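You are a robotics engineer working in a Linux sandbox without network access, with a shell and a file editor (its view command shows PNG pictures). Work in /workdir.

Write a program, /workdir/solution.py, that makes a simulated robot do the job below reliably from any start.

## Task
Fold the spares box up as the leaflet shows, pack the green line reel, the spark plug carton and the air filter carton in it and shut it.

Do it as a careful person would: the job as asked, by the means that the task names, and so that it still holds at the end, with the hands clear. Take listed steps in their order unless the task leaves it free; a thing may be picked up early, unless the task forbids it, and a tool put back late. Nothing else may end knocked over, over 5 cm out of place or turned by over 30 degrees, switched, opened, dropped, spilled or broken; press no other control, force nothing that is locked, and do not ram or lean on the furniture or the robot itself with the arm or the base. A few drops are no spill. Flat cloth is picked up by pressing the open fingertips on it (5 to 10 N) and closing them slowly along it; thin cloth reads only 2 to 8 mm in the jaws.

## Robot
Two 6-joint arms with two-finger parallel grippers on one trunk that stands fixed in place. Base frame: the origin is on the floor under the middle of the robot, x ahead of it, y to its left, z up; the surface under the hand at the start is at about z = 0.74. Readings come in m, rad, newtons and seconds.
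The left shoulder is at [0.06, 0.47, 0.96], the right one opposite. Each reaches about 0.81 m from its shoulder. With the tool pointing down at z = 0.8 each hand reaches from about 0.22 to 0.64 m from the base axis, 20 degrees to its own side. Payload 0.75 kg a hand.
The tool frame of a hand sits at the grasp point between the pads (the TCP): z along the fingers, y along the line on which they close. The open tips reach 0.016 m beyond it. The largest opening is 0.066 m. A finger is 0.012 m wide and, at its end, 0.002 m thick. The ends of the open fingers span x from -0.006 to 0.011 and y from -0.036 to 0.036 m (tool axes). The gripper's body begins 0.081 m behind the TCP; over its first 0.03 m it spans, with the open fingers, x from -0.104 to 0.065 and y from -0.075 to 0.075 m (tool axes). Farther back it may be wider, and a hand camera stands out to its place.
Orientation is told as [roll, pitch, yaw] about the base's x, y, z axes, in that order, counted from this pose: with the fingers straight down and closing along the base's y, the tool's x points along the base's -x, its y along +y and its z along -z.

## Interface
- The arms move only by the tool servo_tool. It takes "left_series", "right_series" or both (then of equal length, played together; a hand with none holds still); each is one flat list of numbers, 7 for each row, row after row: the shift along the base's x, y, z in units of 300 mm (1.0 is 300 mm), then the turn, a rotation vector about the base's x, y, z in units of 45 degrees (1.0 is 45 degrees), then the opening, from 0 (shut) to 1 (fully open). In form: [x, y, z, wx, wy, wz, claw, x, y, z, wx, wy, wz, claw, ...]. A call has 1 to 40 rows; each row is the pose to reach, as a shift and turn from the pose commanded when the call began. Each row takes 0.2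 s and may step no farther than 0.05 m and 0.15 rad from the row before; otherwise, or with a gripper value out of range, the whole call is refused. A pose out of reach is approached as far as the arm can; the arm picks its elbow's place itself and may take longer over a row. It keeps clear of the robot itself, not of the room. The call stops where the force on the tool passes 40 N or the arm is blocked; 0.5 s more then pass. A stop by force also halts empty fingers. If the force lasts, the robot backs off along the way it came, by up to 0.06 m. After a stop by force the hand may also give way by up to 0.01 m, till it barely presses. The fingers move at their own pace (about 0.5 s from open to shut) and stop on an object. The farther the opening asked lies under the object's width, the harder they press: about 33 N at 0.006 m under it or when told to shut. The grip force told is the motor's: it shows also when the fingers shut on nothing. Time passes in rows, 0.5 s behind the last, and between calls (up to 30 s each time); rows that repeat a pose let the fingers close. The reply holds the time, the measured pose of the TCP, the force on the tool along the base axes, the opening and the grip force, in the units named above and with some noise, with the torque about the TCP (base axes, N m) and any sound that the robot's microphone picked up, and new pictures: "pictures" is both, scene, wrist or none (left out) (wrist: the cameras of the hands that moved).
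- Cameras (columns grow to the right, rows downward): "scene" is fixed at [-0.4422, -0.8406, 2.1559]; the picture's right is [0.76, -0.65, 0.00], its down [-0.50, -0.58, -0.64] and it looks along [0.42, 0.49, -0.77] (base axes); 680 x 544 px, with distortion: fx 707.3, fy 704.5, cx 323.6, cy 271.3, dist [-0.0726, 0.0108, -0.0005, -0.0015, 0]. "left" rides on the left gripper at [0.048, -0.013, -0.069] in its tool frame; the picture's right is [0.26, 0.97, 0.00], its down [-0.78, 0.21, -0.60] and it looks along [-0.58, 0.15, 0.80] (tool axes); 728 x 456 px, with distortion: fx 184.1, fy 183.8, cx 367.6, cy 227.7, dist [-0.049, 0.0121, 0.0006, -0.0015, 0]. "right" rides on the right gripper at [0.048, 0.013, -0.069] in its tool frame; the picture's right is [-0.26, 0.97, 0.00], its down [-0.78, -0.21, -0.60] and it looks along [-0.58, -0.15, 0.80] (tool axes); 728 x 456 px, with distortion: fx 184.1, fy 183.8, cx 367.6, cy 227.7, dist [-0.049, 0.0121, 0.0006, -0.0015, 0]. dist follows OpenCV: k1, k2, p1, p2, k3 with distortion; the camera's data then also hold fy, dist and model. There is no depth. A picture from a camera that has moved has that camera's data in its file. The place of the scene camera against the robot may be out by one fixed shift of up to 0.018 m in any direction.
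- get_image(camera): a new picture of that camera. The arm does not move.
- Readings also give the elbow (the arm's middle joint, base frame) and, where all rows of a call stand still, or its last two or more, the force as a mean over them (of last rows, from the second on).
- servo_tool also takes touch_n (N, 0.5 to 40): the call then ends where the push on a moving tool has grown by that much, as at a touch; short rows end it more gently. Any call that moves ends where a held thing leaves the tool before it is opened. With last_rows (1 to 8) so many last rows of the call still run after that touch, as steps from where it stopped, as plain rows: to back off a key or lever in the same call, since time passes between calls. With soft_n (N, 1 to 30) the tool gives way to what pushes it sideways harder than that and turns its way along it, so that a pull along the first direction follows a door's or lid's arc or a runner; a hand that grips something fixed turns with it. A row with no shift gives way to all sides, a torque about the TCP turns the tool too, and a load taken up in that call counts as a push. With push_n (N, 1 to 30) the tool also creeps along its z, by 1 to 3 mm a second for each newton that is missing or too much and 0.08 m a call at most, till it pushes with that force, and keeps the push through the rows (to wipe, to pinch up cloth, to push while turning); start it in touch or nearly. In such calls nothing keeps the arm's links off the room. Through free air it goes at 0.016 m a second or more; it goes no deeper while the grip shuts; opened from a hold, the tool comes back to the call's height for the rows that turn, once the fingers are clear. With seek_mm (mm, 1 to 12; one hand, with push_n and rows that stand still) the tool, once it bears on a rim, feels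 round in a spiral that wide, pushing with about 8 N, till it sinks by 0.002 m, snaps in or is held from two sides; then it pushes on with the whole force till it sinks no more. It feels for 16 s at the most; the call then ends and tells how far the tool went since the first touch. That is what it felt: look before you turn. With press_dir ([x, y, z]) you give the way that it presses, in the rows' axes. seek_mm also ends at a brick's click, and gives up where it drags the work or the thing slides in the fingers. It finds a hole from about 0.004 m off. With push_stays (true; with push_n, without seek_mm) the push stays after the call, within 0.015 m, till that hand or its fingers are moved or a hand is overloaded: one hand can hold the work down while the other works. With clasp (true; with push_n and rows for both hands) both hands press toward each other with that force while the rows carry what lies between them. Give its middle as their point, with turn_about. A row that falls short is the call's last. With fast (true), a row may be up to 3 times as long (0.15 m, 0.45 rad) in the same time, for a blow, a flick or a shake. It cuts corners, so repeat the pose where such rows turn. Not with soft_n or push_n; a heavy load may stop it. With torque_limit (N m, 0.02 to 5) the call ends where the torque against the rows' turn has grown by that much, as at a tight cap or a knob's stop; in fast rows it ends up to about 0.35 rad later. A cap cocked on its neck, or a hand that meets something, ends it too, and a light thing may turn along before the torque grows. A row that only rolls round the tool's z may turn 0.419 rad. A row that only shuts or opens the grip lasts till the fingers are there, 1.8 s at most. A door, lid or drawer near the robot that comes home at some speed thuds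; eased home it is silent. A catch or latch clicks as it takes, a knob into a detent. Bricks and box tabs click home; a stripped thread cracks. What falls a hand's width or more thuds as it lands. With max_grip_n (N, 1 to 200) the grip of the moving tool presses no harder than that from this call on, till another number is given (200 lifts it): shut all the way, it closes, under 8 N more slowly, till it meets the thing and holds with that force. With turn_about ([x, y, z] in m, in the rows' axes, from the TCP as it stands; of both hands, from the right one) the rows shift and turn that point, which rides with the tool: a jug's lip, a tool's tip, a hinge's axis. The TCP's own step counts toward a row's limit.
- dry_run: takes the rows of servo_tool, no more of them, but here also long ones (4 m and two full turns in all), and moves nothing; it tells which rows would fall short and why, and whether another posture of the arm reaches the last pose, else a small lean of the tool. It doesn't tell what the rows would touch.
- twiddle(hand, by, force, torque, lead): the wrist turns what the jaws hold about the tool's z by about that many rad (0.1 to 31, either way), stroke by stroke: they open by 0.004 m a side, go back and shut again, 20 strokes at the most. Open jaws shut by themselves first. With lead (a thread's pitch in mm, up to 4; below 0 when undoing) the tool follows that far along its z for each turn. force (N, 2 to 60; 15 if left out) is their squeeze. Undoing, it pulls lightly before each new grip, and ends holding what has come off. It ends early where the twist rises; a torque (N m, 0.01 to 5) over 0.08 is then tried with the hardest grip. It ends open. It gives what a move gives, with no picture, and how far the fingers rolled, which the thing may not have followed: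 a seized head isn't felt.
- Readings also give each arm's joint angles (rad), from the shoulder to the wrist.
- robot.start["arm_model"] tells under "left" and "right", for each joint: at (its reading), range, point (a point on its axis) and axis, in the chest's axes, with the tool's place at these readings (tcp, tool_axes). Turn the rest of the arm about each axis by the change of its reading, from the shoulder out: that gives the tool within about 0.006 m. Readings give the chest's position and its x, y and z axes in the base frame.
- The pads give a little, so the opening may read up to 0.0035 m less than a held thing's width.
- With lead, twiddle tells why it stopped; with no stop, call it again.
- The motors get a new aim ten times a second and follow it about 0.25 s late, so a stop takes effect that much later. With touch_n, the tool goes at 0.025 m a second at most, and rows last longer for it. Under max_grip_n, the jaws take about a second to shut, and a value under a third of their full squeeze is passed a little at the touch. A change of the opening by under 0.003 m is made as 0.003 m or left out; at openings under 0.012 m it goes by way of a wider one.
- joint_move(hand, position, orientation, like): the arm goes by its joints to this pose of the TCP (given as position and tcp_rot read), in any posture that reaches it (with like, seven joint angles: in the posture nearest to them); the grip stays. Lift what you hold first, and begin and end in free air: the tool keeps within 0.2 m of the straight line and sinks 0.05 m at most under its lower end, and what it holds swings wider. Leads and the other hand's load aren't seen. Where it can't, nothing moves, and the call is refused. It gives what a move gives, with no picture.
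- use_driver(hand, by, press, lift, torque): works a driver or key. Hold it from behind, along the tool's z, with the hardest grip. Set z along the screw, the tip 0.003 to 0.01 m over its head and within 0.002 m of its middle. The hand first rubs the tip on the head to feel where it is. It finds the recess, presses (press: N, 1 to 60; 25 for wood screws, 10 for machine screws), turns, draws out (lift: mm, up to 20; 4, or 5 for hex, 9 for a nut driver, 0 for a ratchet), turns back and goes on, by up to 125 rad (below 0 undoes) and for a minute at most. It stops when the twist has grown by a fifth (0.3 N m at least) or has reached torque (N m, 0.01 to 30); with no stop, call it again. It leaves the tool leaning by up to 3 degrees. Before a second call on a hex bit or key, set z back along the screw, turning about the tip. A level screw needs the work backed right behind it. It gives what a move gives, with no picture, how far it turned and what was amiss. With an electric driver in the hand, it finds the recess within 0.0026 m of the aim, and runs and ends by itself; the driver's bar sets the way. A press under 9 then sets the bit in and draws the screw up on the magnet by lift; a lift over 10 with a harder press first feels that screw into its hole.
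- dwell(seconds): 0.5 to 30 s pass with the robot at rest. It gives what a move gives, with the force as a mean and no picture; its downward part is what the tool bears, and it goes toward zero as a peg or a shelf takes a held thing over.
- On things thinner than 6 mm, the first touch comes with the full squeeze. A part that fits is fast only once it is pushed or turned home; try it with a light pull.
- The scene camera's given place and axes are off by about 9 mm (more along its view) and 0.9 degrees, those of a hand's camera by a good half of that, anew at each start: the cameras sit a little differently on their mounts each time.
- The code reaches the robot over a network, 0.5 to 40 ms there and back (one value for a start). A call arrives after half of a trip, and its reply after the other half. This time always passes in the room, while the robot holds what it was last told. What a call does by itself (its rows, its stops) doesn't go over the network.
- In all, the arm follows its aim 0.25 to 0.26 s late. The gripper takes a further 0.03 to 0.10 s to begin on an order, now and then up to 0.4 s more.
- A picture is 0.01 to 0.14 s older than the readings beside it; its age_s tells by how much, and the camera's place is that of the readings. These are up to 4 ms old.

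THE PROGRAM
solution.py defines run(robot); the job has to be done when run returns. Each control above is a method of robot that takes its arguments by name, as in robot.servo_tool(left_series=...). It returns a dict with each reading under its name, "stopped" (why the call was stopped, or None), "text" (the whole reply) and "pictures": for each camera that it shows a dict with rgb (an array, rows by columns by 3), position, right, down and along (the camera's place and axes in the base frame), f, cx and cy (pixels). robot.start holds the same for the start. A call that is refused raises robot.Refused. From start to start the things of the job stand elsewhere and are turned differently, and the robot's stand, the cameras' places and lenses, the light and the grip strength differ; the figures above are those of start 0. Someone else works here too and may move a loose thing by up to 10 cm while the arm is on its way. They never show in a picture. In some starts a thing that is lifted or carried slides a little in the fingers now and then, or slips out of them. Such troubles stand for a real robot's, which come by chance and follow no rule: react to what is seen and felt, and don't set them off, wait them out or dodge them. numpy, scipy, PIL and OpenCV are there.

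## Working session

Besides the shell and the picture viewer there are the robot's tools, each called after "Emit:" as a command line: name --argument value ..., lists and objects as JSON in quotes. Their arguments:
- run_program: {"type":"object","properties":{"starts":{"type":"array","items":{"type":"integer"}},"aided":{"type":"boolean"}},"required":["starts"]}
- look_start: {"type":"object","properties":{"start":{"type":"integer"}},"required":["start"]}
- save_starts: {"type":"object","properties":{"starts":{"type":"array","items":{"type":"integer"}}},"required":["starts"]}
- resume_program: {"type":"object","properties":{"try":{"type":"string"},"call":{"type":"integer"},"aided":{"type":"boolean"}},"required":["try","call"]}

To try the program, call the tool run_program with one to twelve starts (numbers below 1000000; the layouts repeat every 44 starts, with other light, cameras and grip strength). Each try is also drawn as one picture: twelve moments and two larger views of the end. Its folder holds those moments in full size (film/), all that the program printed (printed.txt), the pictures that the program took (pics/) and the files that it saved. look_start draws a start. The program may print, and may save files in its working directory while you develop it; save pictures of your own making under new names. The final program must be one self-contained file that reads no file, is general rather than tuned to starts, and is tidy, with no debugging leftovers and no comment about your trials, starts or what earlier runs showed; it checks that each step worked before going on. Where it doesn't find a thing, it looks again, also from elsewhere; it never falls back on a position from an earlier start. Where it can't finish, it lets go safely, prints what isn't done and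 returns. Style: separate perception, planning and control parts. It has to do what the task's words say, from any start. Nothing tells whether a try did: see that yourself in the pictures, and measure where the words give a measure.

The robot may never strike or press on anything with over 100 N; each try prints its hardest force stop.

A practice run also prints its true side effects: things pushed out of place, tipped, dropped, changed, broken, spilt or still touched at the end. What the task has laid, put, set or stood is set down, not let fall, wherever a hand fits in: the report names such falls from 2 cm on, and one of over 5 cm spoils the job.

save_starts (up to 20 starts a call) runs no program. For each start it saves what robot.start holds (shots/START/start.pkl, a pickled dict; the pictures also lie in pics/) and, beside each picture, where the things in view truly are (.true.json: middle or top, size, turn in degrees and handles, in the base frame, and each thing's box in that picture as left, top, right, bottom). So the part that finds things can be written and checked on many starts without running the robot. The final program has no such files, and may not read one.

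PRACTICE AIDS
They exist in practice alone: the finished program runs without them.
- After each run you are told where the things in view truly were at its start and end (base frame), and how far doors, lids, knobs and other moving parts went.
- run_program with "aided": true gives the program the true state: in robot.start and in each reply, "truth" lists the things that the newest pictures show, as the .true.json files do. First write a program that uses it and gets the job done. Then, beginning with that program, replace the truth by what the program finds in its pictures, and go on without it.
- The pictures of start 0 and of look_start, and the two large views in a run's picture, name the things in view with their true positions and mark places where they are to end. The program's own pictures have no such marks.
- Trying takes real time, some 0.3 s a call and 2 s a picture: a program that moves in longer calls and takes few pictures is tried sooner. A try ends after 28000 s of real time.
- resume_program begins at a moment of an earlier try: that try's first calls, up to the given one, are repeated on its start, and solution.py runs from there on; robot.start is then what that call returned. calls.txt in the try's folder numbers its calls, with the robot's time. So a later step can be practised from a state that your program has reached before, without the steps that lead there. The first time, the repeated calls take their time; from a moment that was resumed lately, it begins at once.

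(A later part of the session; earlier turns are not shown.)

```bash
cd /workdir; wc -l p/*.py dev/*.py; cat build.sh
```

```text
   293 p/1_models.py
   498 p/2_perception.py
   587 p/3_planning.py
   301 p/4_control.py
   435 p/5_job.py
   121 dev/aid.py
     7 dev/force_ok.py
   106 dev/mock.py
    15 dev/smoke.py
     9 dev/split.py
    10 dev/x1.py
  2382 total
#!/bin/bash
# ./build.sh final | ./build.sh [NAME=value ...]
cd /workdir; cat p/[1-9]*.py > solution.py
if [ "$1" != final ]; then cat dev/aid.py >> solution.py; echo "RESUME=None; FIRST=None; CHEAT=False; HALT=False; STOP=None; PEEK=None; PEEKCAM=None" >> solution.py; for a in "$@"; do if [ -f "$a" ]; then cat "$a"; else echo "$a"; fi >> solution.py; done; fi
python3 -m py_compile solution.py
```

```bash
cd /workdir; cat p/1_models.py
```

```text
"""Folds the spares box, packs the three spares in it and shuts it.

The box frame has u across the box, v towards its front wall and z up. Figures that describe the box are in
mm and degrees, frames and everything in the robot's base frame in m and rad.
"""
import re
from collections import namedtuple
from itertools import islice, product

import cv2
import numpy as np
from scipy.optimize import least_squares
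from scipy.spatial.transform import Rotation

# ======================================================================================================
# Models: geometry, the blank, the spares and the arms
# ======================================================================================================

MM = 1e-3
UP = np.array([0., 0., 1.])
TABLE = 0.74
HANDS = ('left', 'right')
OWN_SIDE = {'left': 1, 'right': -1}
OTHER = {'left': 'right', 'right': 'left'}


class Trouble(Exception):
    """A step did not go as planned."""


class Slipped(Trouble):
    """A move ended because something left the fingers."""


def vec(*values):
    return np.array(values, float)


def unit(v):
    return v / np.linalg.norm(v)


def sin(degrees):
    return np.sin(np.radians(degrees))


def cos(degrees):
    return np.cos(np.radians(degrees))


def rot(rotation_vector):
    return cv2.Rodrigues(np.asarray(rotation_vector, float))[0]


def rotvec(matrix):
    return Rotation.from_matrix(matrix).as_rotvec()


def frame(rotation=np.eye(3), origin=(0, 0, 0)):
    out = np.eye(4)
    out[:3, :3], out[:3, 3] = rotation, origin
    return out


def level_frame(x, y, yaw, z):
    return frame(rot(UP * yaw), (x, y, z))


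def apply(transform, points):
    return np.asarray(points, float) @ transform[:3, :3].T + transform[:3, 3]


def inverse(transform):
    return frame(transform[:3, :3].T, -transform[:3, :3].T @ transform[:3, 3])


def turn_about(point, rotation_vector):
    rotation = rot(rotation_vector)
    return frame(rotation, point - rotation @ point)


def mix(a, b, share):
    return a + (b - a) * share


def between(a, b, share):
    turn = rotvec(b[:3, :3] @ a[:3, :3].T)
    return frame(rot(turn * share) @ a[:3, :3], mix(a[:3, 3], b[:3, 3], share))


def gap(a, b):
    """Distance and angle between two frames."""
    return np.linalg.norm(b[:3, 3] - a[:3, 3]), np.linalg.norm(rotvec(b[:3, :3] @ a[:3, :3].T))


def placed(places, points):
    """Where level points come to lie at each of many places (x, y, yaw): places by points by 2."""
    c, s = np.cos(places[:, 2:]), np.sin(places[:, 2:])
    u, v = points[:, 0], points[:, 1]
    return np.stack([places[:, :1] + c * u - s * v, places[:, 1:2] + s * u + c * v], -1)


def grid(*axes):
    return np.stack(np.meshgrid(*axes, indexing='ij'), -1).reshape(-1, len(axes))


CARD = 2.7
FACE = CARD / 2
Panel = namedtuple('Panel', 'parent crease away outline')


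def blank_panels():
    """The flat blank; each panel hangs on its parent by a crease through a point, and extends away from it."""
    def whole(half):
        return half + [(-u, v) for u, v in reversed(half)]

    panels = {
        'base': Panel(None, None, None, whole([(81.5, -71.6), (81.5, 71.6)])),
        'front': Panel('base', (0, 71.6), (0, 1), whole([(83, 71.6), (83, 115.5), (79, 115.5), (79, 116.5)])),
        'top': Panel('front', (0, 116.5), (0, 1), whole([(79, 116.5), (79, 123.5)])),
        'inner': Panel('top', (0, 123.5), (0, 1), whole(
            [(79, 123.5), (76.5, 165), (62, 165), (60.5, 168), (30.5, 168), (29, 165)])),
        'back': Panel('base', (0, -71.6), (0, -1), whole([(83, -116.5), (83, -71.6)])),
        'lid': Panel('back', (0, -116.5), (0, -1), whole([(79, -249.5), (79, -243), (77, -243), (77, -116.5)])),
        'flap': Panel('lid', (0, -249.5), (0, -1), whole([(61.5, -286.3), (73, -249.5)])),
    }
    for word, s in (('far', 1), ('near', -1)):
        for name, parent, crease, away, outline in (
                ('side', 'base', (81.5, 0), (1, 0), [(81.5, -68.3), (127, -68.3), (127, 68.3), (81.5, 68.3)]),
                ('front ear', word + ' side', (0, 68.3), (0, 1),
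                 [(85, 68.3), (126, 68.3), (126, 106), (116, 126.3), (85, 126.3)]),
                ('back ear', word + ' side', (0, -68.3), (0, -1),
                 [(85, -120.3), (116, -120.3), (126, -100), (126, -68.3), (85, -68.3)]),
                ('wing', 'lid', (77, 0), (1, 0),
                 [(77, -243), (115, -228), (115, -162), (107.5, -147), (98.5, -135), (88, -126), (77, -122)])):
            panels[f'{word} {name}'] = Panel(parent, (s * crease[0], crease[1]), (s * away[0], away[1]),
                                             [(s * u, v) for u, v in outline][::s])
    return panels


PANELS = blank_panels()
CREASES = list(PANELS)[1:]


def panel_frames(angles):
    """For each panel, the frame that takes its flat coordinates into the box frame at these crease angles."""
    frames = {'base': np.eye(4)}
    for name in CREASES:
        parent, crease, away, _ = PANELS[name]
        axis = vec(away[1], -away[0], 0) * np.radians(angles.get(name, 0))
        frames[name] = frames[parent] @ turn_about(vec(*crease, 0) * MM, axis)
    return frames


def panel_point(name, angles, u, v, height=0):
    return apply(panel_frames(angles)[name], vec(u, v, height) * MM) / MM


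def hangs_on(name, creases):
    return name is not None and (name in creases or hangs_on(PANELS[name].parent, creases))


def outline_samples(spacing=4.):
    """Points along every panel's outline (flat), the outline's direction there and the panel's index."""
    points, along, owner = [], [], []
    for index, panel in enumerate(PANELS.values()):
        corners = np.array(panel.outline, float)
        for a, b in zip(corners, np.roll(corners, -1, 0)):
            count = int(np.linalg.norm(b - a) / spacing)
            points += [[*(a + (b - a) * (k + .5) / count), 0] for k in range(count)]
            along += [[*unit(b - a), 0]] * count
            owner += [index] * count
    return np.array(points) * MM, np.array(along), np.array(owner)


OUTLINE, OUTLINE_ALONG, OUTLINE_OWNER = outline_samples()


def folded(angles, points=OUTLINE, owner=OUTLINE_OWNER):
    """Flat points of the given panels, in the box frame at these crease angles."""
    frames = np.array(list(panel_frames(angles).values()))[owner]
    return np.einsum('nij,nj->ni', frames[:, :3, :3], points) + frames[:, :3, 3]


REEL, PLUG, FILTER = 'green line reel', 'spark plug carton', 'air filter carton'
SIZES = {REEL: (48, 48, 18), PLUG: (66, 19, 19), FILTER: (50, 38, 17)}


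def spare_hull(name):
    """Points round a spare's lower and upper rim, about the middle of its underside."""
    length, width, height = np.array(SIZES[name]) * MM
    if name == REEL:
        rim = np.c_[cos(np.arange(0, 360, 10)), sin(np.arange(0, 360, 10))]
    else:
        rim = grid(np.linspace(-1, 1, 15), np.linspace(-1, 1, 9))
        rim = rim[np.abs(rim).max(1) == 1]
    return np.array([(*point, z) for z in (0, height) for point in rim * (length / 2, width / 2)])


TOOL_DOWN = np.diag([-1., 1., -1.])
TIP = vec(4.2, 0, 16) * MM
WRIST = vec(0, 0, -207) * MM
FULL_OPENING = 66


class Kinematics:
    """One arm's six turning joints, from the model that the robot tells."""

    USED = [0, 1, 3, 4, 5, 6]
    STIFFNESS = vec(90, 330, 230, 50, 120, 10)

    def __init__(self, start, hand):
        model = start['arm_model'][hand]
        chest = frame(np.array(start['chest axes'], float).T, start['chest position'])
        self.home = np.array(model['at'], float)[self.USED]
        self.limits = np.array(model['range'], float)[self.USED]
        self.points = apply(chest, np.array(model['point'], float)[self.USED])
        self.axes = np.array([chest[:3, :3] @ unit(np.array(model['axis'][i], float)) for i in self.USED])
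        u, _, vt = np.linalg.svd(np.array(model['tool_axes'], float).T)
        self.tool = chest @ frame(u @ vt, model['tcp'])
        self.roll_sense = np.sign(self.axes[5] @ self.tool[:3, 2])
        self.shoulder = vec(*self.points[0, :2], self.points[1, 2])

    def chain(self, q):
        """The tool's pose, and each joint's point and axis."""
        place, points, axes = np.eye(4), [], []
        for point, axis, change in zip(self.points, self.axes, q - self.home):
            points.append(apply(place, point))
            axes.append(place[:3, :3] @ axis)
            place = place @ turn_about(point, axis * change)
        return place @ self.tool, np.array(points), np.array(axes)

    def forward(self, q):
        return self.chain(q)[0]

    def jacobian(self, q, point=(0, 0, 0)):
        pose, points, axes = self.chain(q)
        return pose, np.r_[np.cross(axes, apply(pose, point) - points).T, axes.T]

    def solve(self, target, q):
        """Joint angles near q for the pose, and the distance by which they miss it."""
        for _ in range(40):
            pose, jacobian = self.jacobian(q)
            error = np.r_[target[:3, 3] - pose[:3, 3], rotvec(target[:3, :3] @ pose[:3, :3].T)]
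            if np.abs(error).max() < 1e-5:
                break
            step = np.linalg.solve(jacobian.T @ jacobian + 1e-5 * np.eye(6), jacobian.T @ error)
            q = np.clip(q + step / max(1., np.abs(step).max() / 0.4), *self.limits.T)
        return q, np.linalg.norm(error[:3]) + 0.1 * np.linalg.norm(error[3:])

    def posture(self, target, q):
        """Like solve, for a pose that may be turned far about the fingers' axis."""
        across = target[:3, :3].T @ self.forward(q)[:3, :3]
        roll = np.arctan2(across[1, 0] - across[0, 1], across[0, 0] + across[1, 1]) - self.roll_sense * q[5]
        q = self.solve(target @ frame(rot(UP * roll)), np.r_[q[:5], 0])[0]
        q[5] = (q[5] - self.roll_sense * roll + np.pi) % (2 * np.pi) - np.pi
        return self.solve(target, np.clip(q, *self.limits.T))

    def wind_up(self, q, force):
        """How far the soft joints must be aimed beyond q for the fingertips to push with this force."""
        return self.jacobian(q, TIP)[1][:3].T @ force / self.STIFFNESS

    def push(self, q, aim):
        """The force with which the fingertips push when the joints stay short of their aim."""
        return np.linalg.lstsq(np.array([self.wind_up(q, axis) for axis in np.eye(3)]).T, aim - q, rcond=None)[0]


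FINGER_SPHERES = 10


def hand_spheres(pose, width):
    """The hand's bulk as rows of x, y, z and radius, the fingers first."""
    spheres = [(x, s * (width / 2 + y), z, r) for x, y, z, r in
               ((4, 1, 13, 3), (4, 4, 0, 7), (2, 8, -20, 12), (0, 13, -42, 17), (0, 14, -65, 18)) for s in (1, -1)]
    spheres += [(x, s * y, -95, r) for x, y, r in ((0, 60, 20), (15, 32, 18), (-15, 32, 18)) for s in (1, -1)]
    spheres += [(18, 0, -95, 18), (-18, 0, -95, 18), (55, 0, -78, 18), (-45, 0, -125, 15), (-80, 0, -122, 30),
                (0, 0, -130, 32), (0, 0, -170, 30), (0, 0, -207, 32)]
    spheres = np.array(spheres) * MM
    return np.c_[apply(pose, spheres[:, :3]), spheres[:, 3]]


def arm_spheres(kinematics, q, width):
    pose, points, _ = kinematics.chain(q)
    forearm = points[4] + np.linspace(0.12, 1, 7)[:, None] * (points[2] - points[4])
    return np.r_[hand_spheres(pose, width), np.c_[forearm, np.full(7, 0.028)]]


def as_spheres(points):
    return np.c_[points, np.zeros(len(points))]


def clearance(a, b):
    return (np.linalg.norm(a[:, None, :3] - b[:, :3], axis=2) - a[:, None, 3] - b[:, 3]).min()
```

```bash
cd /workdir; cat p/5_job.py | head -420
```

```text
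# ======================================================================================================
# Control: the job
# ======================================================================================================

class Job:
    """Folds, packs and shuts; each step is checked by sight and is tried again if it fell short."""

    TRIES = 4

    def __init__(self, robot):
        self.rig, self.room, self.spares, self.line = Rig(robot), None, {}, None
        self.folds = {Side: self.bend, Bend: self.bend, Ear: self.swing_ear, FrontWall: self.roll_front,
                      BackWall: self.raise_back}

    @property
    def angles(self):
        return self.rig.belief.angles

    def tasks(self):
        """What is to be done, in order: a name, and an action that takes the number of earlier tries."""
        tasks = [('finding the box and the spares', self.survey), ('making room for the box', self.clear_table)]
        for k, step in enumerate(FOLDS):
            tasks.append((f'folding the {step.name}', lambda tries, k=k: self.fold(FOLDS[k:], tries)))
        for k, name in enumerate(SLOTS):
            tasks.append((f'packing the {name}', lambda tries, k=k: self.pack(list(SLOTS)[:k + 1])))
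        return tasks + [('shutting the box', self.shut)]

    def carry_out(self, tasks):
        for k, (_, action) in enumerate(tasks):
            for tries in range(self.TRIES):
                try:
                    action(tries)
                    break
                except Trouble as trouble:
                    reason = trouble
                    self.withdraw()
            else:
                print(f'Not done ({reason}):', ', '.join(name for name, _ in tasks[k:]))
                return

    def withdraw(self):
        """Lets go and takes both hands clear, the one that does not hold the box down first."""
        rig = self.rig
        for hand in sorted(HANDS, key=lambda hand: hand == rig.holder) * 2:
            arm = rig.arms[hand]
            try:
                if hand != rig.holder and rig.is_low(hand):
                    rig.lift(hand, width=min(arm.width + 14, FULL_OPENING))
                rig.rest(hand)
            except Trouble:
                continue
        rig.belief.unsettle()

    # Looking about

    def survey(self, tries):
        rig, views = self.rig, {hand: [] for hand in HANDS}
        for far in (0, 1):
            for hand in sorted(HANDS, key=lambda hand: -OWN_SIDE[hand] * rig.arms[hand].pose[1, 3]):
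                arm, target = rig.arms[hand], raised(survey_way(hand, far), 20 * tries)
                if arm.astray:
                    rig.jump(hand, arm.kinematics.posture(target.pose, arm.q)[0])
                rig.move({hand: [target]}, rig.WORLD, free=True)
            for hand in HANDS:
                views[hand].append(rig.picture(hand))
        if min(rig.cameras[hand].calibrate(views[hand]) for hand in HANDS) < 0.82 - 0.1 * tries:
            raise Trouble('the fingers are not to be made out')
        views = views['right'] + views['left']
        anywhere = grid(np.arange(0.26, 0.58, 0.015), np.arange(-0.375, 0.38, 0.015), np.radians(np.arange(-180, 180, 7.5)))
        belief, support = locate_box(Belief(), views, anywhere)
        if support < 250:
            raise Trouble('the box is not to be seen')
        if np.cos(belief.place[2]) < -0.1:
            self.take_mirror_image()
            return self.survey(tries)
        rig.table = TableMap(belief, views)
        rig.belief, self.room = belief, Room(rig.table, {hand: arm.kinematics for hand, arm in rig.arms.items()})
        self.spares = {}
        self.spot_spares(views)
        for name in set(SLOTS) - set(self.spares):
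            self.seek(name)
        rig.table.discount(self.spares)
        self.line = self.room.front_line(FOLDS, self.angles, belief.place) + 0.07

    def take_mirror_image(self):
        """The folds are laid out for a front wall that faces left; otherwise the hands swap their parts."""
        self.rig = Rig(Mirror(self.rig.robot))
        self.rig.dwell(0.5)

    def spot_spares(self, views, names=SLOTS):
        """Notes the spares that these pictures show whole, and returns their names."""
        seen = []
        for name in names:
            sightings = [see_spare(self.rig.belief, view, name, self.rig.table) for view in views]
            place, misfit = min(filter(None, sightings), key=lambda sighting: sighting[1], default=(None, 1))
            if misfit < 3.5 * MM:
                self.spares[name] = place
                seen.append(name)
        return seen

    def seek(self, name):
        """Looks for a spare from one place after another."""
        rig = self.rig
        for hand, target in seeking_ways(self.spares[name][:2, 3] if name in self.spares else vec(0.4, 0.15)):
            if rig.arms[OTHER[hand]].pose[1, 3] * OWN_SIDE[hand] > -0.1:
                rig.rest(OTHER[hand])
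            rig.move({hand: [target]}, rig.WORLD, free=True)
            if self.spot_spares([rig.picture(hand)], [name]):
                return
        raise Trouble(f'the {name} is not to be seen')

    # Moving things

    def carry(self, name, plan, height):
        """Takes a spare where plan(carrier) says, lifted by a height; returns whether there was a way to."""
        for _ in range(4):
            carry = plan(Carrier(self.room, self.rig.belief, self.spares, name))
            if carry is None:
                return False
            if self.close_in(carry):
                self.pick_up(carry)
                try:
                    self.put_down(carry, height)
                except Trouble:
                    self.put_back(carry, height)
                    raise
                return True
        raise Trouble(f'the {name} keeps moving')

    def close_in(self, carry):
        """Comes down over a spare with a look at it from two heights; returns whether it is still in its place."""
        rig, (hand, name, grip, *_) = self.rig, carry
        if self.spares[name][1, 3] * OWN_SIDE[hand] < 0 and not is_packed(rig.belief.box, name, self.spares[name]):
            rig.move({OTHER[hand]: [aside_way(OTHER[hand])]}, rig.WORLD, free=True)
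        for hover in (85, 30):
            before = self.spares[name]
            rig.move({hand: [raised(grip, hover, FULL_OPENING)]}, before, free=True)
            seen = self.spot_spares([rig.picture(hand)], [name])
            if not seen and hover == 85:
                self.seek(name)
                rig.move({hand: [raised(grip, hover, FULL_OPENING)]}, before, free=True)
            self.spares[name] = nearest_alike(name, self.spares[name], before)
            shift, turn = gap(before, self.spares[name])
            if shift > 0.012 or turn > 0.15:
                rig.move({hand: [raised(grip, 85, FULL_OPENING)]}, before, free=True)
                return False
        return True

    def is_held(self, carry):
        return abs(self.rig.arms[carry.hand].width - carry.size) < 6

    def pick_up(self, carry):
        rig, (hand, name, grip, *_) = self.rig, carry
        rig.settle(hand, raised(grip, 22), self.spares[name])
        rig.move({hand: [grip]}, self.spares[name], step=8)
        rig.set_fingers(hand, 0, 6, max_grip_n=7)
        if not self.is_held(carry):
            raise Trouble(f'the {name} is not between the fingers')

    def put_down(self, carry, height):
        rig, (hand, name, grip, size, target) = self.rig, carry
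        end, width = in_frame(target, grip._replace(width=0)), min(size + 10, FULL_OPENING)
        start = rig.here(hand)
        start = raised(start, height + (end.pose[2, 3] - start.pose[2, 3]) / MM)
        rig.move({hand: [start, raised(end, height)]}, rig.WORLD, step=20, free=True)
        if not self.is_held(carry):
            raise Trouble(f'the {name} slipped out')
        rig.settle(hand, raised(end, height), rig.WORLD)
        rig.move({hand: [raised(end, 12)]}, rig.WORLD, step=12)
        rig.move({hand: [raised(end, -2)]}, rig.WORLD, step=4)
        self.spares[name] = target
        rig.set_fingers(hand, width, max_grip_n=200)
        rig.move({hand: [raised(end, 25, width), raised(end, 85, width)]}, rig.WORLD, step=15)

    def put_back(self, carry, height):
        """If the spare is still in the fingers after a carry went wrong, sets it down where it was taken."""
        if self.rig.set_fingers(carry.hand, self.rig.arms[carry.hand].opening) < carry.size + 6 and self.is_held(carry):
            self.rig.lift(carry.hand, 0)
            self.put_down(carry._replace(target=self.spares[carry.name]), height)

    def park(self, name, line):
        """Takes a spare to the left of a line; if the left hand cannot get at it, the right one brings it nearer."""
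        if not (self.carry(name, lambda carrier: carrier.beyond(line), 35) or self.carry(name, Carrier.within_reach, 35)):
            raise Trouble(f'there is no way to move the {name}')

    def in_the_way(self, leeway=0):
        return [name for name, place in self.spares.items() if place[1, 3] < self.line - leeway]

    def clear_table(self, tries):
        """Moves the spares that lie where the box has to go, the nearest to the left shoulder first."""
        rig = self.rig
        for _ in range(8):
            rig.rest(*HANDS)
            self.spot_spares(rig.look(*HANDS))
            if not self.in_the_way():
                return
            shoulder = rig.arms['left'].kinematics.shoulder
            self.park(min(self.in_the_way(), key=lambda name: np.linalg.norm(self.spares[name][:3, 3] - shoulder)),
                      self.line + 0.015)
        raise Trouble('the spares stay in the way')

    def drag(self, place):
        """Slides the box to a place with one fingertip of each hand, stretch by stretch."""
        rig, spots = self.rig, drag_spots(self.angles)
        goal = level_frame(*place, rig.belief.box[2, 3])
        stances = {hand: self.room.drag_stance(hand, np.array([apply(box, spot * MM) for box in (rig.belief.box, goal)]))
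                   for hand, spot in spots.items()}

        def on_spot(hand):
            return way(apply(rig.belief.box, spots[hand] * MM) / MM, stances[hand])

        def tips():
            return {hand: apply(rig.tool(hand), TIP) for hand in HANDS}

        for hand in HANDS:
            rig.arrive(hand, in_frame(inverse(rig.belief.box), raised(on_spot(hand), 75, 40)))
        rig.land({hand: on_spot(hand) for hand in HANDS}, rig.WORLD)
        box, pressure = rig.belief.box, -UP * 12
        rig.move({hand: [way(tip / MM, stances[hand], force=pressure)] for hand, tip in tips().items()}, rig.WORLD, step=5)
        spots = {hand: apply(inverse(box), tip) for hand, tip in tips().items()}
        travel = max(np.linalg.norm(apply(goal, spot) - apply(box, spot)) for spot in spots.values())
        for k, share in enumerate([*sweep(0, 1, 0.035 / travel), 1, 1]):
            ways, shorts = {}, []
            for hand, tip in tips().items():
                arm, short = rig.arms[hand], (apply(between(box, goal, share), spots[hand]) - tip) * (1, 1, 0)
                pull = arm.kinematics.push(arm.q, arm.aim) * (1, 1, 0) if k else 4 * unit(short)
                ways[hand] = [way((tip + short) / MM, stances[hand], force=np.clip(pull, -9, 9) + pressure)]
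                shorts.append(np.linalg.norm(short))
            if max(shorts) > 0.004:
                rig.move(ways, rig.WORLD, step=10)
        rig.let_go(*HANDS)
        rig.belief.expect_place(place)
        rig.rest(*HANDS)
        rig.look(*HANDS)

    # Folding

    def fold(self, steps, tries):
        rig, step = self.rig, steps[0]
        if tries:
            rig.rest(*HANDS, focus=step.focus)
            rig.look(*HANDS, outcomes=step.outcomes())
            if step.done(self.angles):
                return
        if self.in_the_way(0.04):
            self.clear_table(tries)
        for _ in range(3):
            place = self.room.place_for(steps, self.angles, rig.belief.place, self.spares)
            if place is None:
                break
            self.drag(place)
        holder, target = step.hold
        rig.arrive(holder, raised(target, max(80 - apply(target.pose, TIP)[2] / MM, 50)))
        rig.press(holder, target)
        rig.belief.unsettle()
        self.folds[type(step)](step, tries)
        rig.rest(step.hand, holder, focus=step.focus)
        self.check(step)

    def check(self, step):
        self.rig.belief.unsettle()
        self.spot_spares(self.rig.look(*HANDS, outcomes=step.outcomes(), credit=300))
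        if not step.done(self.angles):
            raise Trouble(f'the {step.name} sprang back')

    def flick(self, step):
        """Lifts the panel's edge until a finger gets under it, harder each time."""
        rig, hand = self.rig, step.hand
        rig.arrive(hand, step.hover())
        for push in (15, 17, 19, 21, None):
            distance, height = edge = step.edge(self.angles)
            if height > step.ENOUGH:
                return
            if push is None:
                raise Trouble('an edge will not lift')
            rig.settle(hand, step.at(distance + 5, height + 8))
            for depth in (0.5, 4.5):
                if rig.arms[hand].load < 11:
                    rig.move({hand: [step.at(distance + 4, -depth)]}, step=4)
            floor = max(rig.tip(hand, step.finger)[2], -4)
            rig.move({hand: step.preload(distance, floor, push)}, step=8, hold=step.counter(push))
            touch = vec(step.place_of(rig.tip(hand, step.finger))[0], floor)
            if touch[0] > distance - 15:
                rig.move({hand: step.lifting(edge, touch, push)}, step=8)
            rig.move({hand: step.leaving()}, step=15, hold=step.counter(0))
            rig.belief.unsettle()
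            rig.arrive(hand, step.hover(), step.lifted_outcomes())

    def bend(self, step, tries):
        rig, peak = self.rig, min(step.peak + 6 * tries, 176)
        self.flick(step)
        distance, height = step.edge(self.angles)
        rig.settle(step.hand, step.at(distance + 7, height + 8))
        rig.move({step.hand: step.sweep_over(self.angles, peak)}, step=8, hold=step.counter(5))
        rig.dwell(5)
        rig.move({step.hand: step.let_go(peak)})

    def swing_ear(self, step, tries):
        rig, hand, peak = self.rig, step.hand, min(step.peak + 5 * tries, 174)
        rig.arrive(hand, raised(step.at(self.angles[step.side], max(self.angles[step.crease], 8), step.OPENING), 55))
        side, angle, free = self.angles[step.side], max(self.angles[step.crease], 8), step.result[step.crease]
        rig.settle(hand, step.at(side, angle, step.OPENING))
        if not 0.8 < rig.set_fingers(hand, 0) < 7:
            raise Trouble('an ear is not between the fingers')
        side = np.clip(side, 84, 89)
        rig.move({hand: [step.at(side, a) for a in sweep(angle, peak, 7)]}, turn=0.135)
        rig.dwell(4)
        loose = step.at(side, free, 25)
        rig.move({hand: [step.at(side, a) for a in sweep(peak, free, 7)] + [loose] * 3 + [raised(loose, 55)]}, turn=0.135)

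    def crease_front(self, step):
        rig = self.rig
        if step.edge(self.angles)[1] < 16:
            self.flick(step)
        rig.arrive('left', step.reaching(self.angles)[0])
        _, beside, under, grip = step.reaching(self.angles)
        rig.settle('left', beside)
        rig.move({'left': [under, under, grip]}, step=7)
        if not 0.8 < rig.set_fingers('left', 0) < 7:
            raise Trouble('the inner wall is not between the fingers')
        rig.move({'left': step.creasing()}, step=8, turn=0.13)
        rig.dwell(2)
        if rig.arms['left'].width < 0.8:
            raise Trouble('the inner wall slipped out')
        rig.move({'left': step.releasing()}, step=15)
        rig.belief.expect_angles(step.bent(*step.CREASED), 2)
        rig.belief.unsettle()

    def roll_front(self, step, tries):
        rig = self.rig
        if not step.is_creased(self.angles):
            self.crease_front(step)
        rig.arrive('left', step.entry(self.angles)[0])
        rig.settle('left', step.entry(self.angles)[1])
        rig.move({'left': step.rise(self.angles) + step.roll()}, step=7, loose=True)
        rig.arms['left'].opening = 0
        rig.move({'left': step.pinch()}, turn=0.05, loose=True)
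        if not 6.5 < rig.set_fingers('left', 0, 2, max_grip_n=10) < 12:
            raise Trouble('the front wall is not pinched double')
        rig.belief.expect_angles(step.bent(90, 60, 119))
        rig.let_go('right', height=90)
        self.latch_front(step)

    def latch_front(self, step):
        """The right hand presses on the ridge until the tabs click, and on after the left one has let go."""
        rig = self.rig
        rig.arrive('right', step.on_ridge(85, width=50))
        rig.settle('right', step.on_ridge(57))
        clicks, press = rig.clicks, 6

        def may_press():
            return press < 58 and rig.arms['right'].load < 33 and rig.tip('right')[2] > 38

        while rig.clicks == clicks and may_press():
            press += 4
            rig.move({'right': [step.on_ridge(47, press)] * 2}, step=6)
        rig.set_fingers('left', 24, max_grip_n=200)
        for more in (4, 8, 12):
            if may_press():
                rig.move({'right': [step.on_ridge(47, press + more)] * 2}, step=6)
        rig.move({'right': [step.on_ridge(47), step.on_ridge(90)]}, step=15)
        rig.rest('right')
        rig.lift('left')

    def raise_back(self, step, tries):
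        rig = self.rig
        if self.angles['lid'] < 18:
            rig.arrive('right', step.on_flap(self.angles, self.angles['lid'], 40, 70))
            angles = self.angles
            rig.settle('right', step.on_flap(angles, angles['lid'], 22))
            if not 0.8 < rig.set_fingers('right', 0) < 7:
                raise Trouble('the flap is not between the fingers')
            rig.move({'right': step.lift(angles)}, step=15)
            rig.dwell(3)
            rig.move({'right': step.lower(angles)}, step=20)
            rig.belief.expect_angles({'back': 1, 'lid': 23})
        rig.move({'right': step.round_lid(self.angles)}, free=True)
        rig.move({'right': step.creep_under(self.angles)}, step=10)
        rig.move({'right': step.lever()}, step=6)
        rig.dwell(4)
        rig.move({'right': step.let_go() + step.round_lid(step.result)[::-1]}, step=20)

    # Packing and shutting

    def pack(self, names):
        """Packs the last of these spares, and sees that the others are still in the box."""
        rig = self.rig
        for _ in range(4):
            rig.rest(*HANDS)
            if names[-1] not in self.spot_spares(rig.look(*HANDS)):
                self.seek(names[-1])
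            outside = [name for name in names if not is_packed(rig.belief.box, name, self.spares[name])]
            if not outside:
                return
            if not self.carry(outside[0], Carrier.in_box, 62):
                self.park(outside[0], rig.belief.place[1] + 0.15)
        raise Trouble(f'the {outside[0]} is not in the box')

    def shut(self, tries):
        rig, step = self.rig, Shut()
        rig.look(*HANDS, outcomes=step.outcomes())
        if step.done(self.angles):
            return
        rig.arrive('left', step.guide(110, 70, 45, 40))
        rig.settle('left', step.guide(82, 40, 52, 16))
        rig.move({'left': [step.guide(72.5, 40, 52, 16)]}, step=4)
        rig.move({'right': [step.approach(self.angles, 70)]}, free=True)
        rig.settle('right', step.approach(self.angles, 8))
        rig.move({'right': step.swing(self.angles)}, step=5)
        rig.move({'left': [step.guide(72.5, 40, 30, 17)]}, turn=0.08, loose=True)
        for tilt, lid, press in ((18, 63, 1), (18, 69, 4), (24, 75, 8), (28, 82, 12), (30, 86, 16), (30, 88, 20)):
            rig.move({'left': [step.guide(72.5, 40, tilt, 15 + tilt / 15)], 'right': [step.pressing(lid, press)] * 3},
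                     step=3, turn=0.05, loose=True)
            if lid > 80 and step.is_down(rig.tip('right'), 81):
                break
        else:
            raise Trouble('the flap does not go in')
        rig.move({'left': [step.guide(82, 46, 40, 17), step.guide(95, 60, 40, 17)]}, step=6, loose=True)
```

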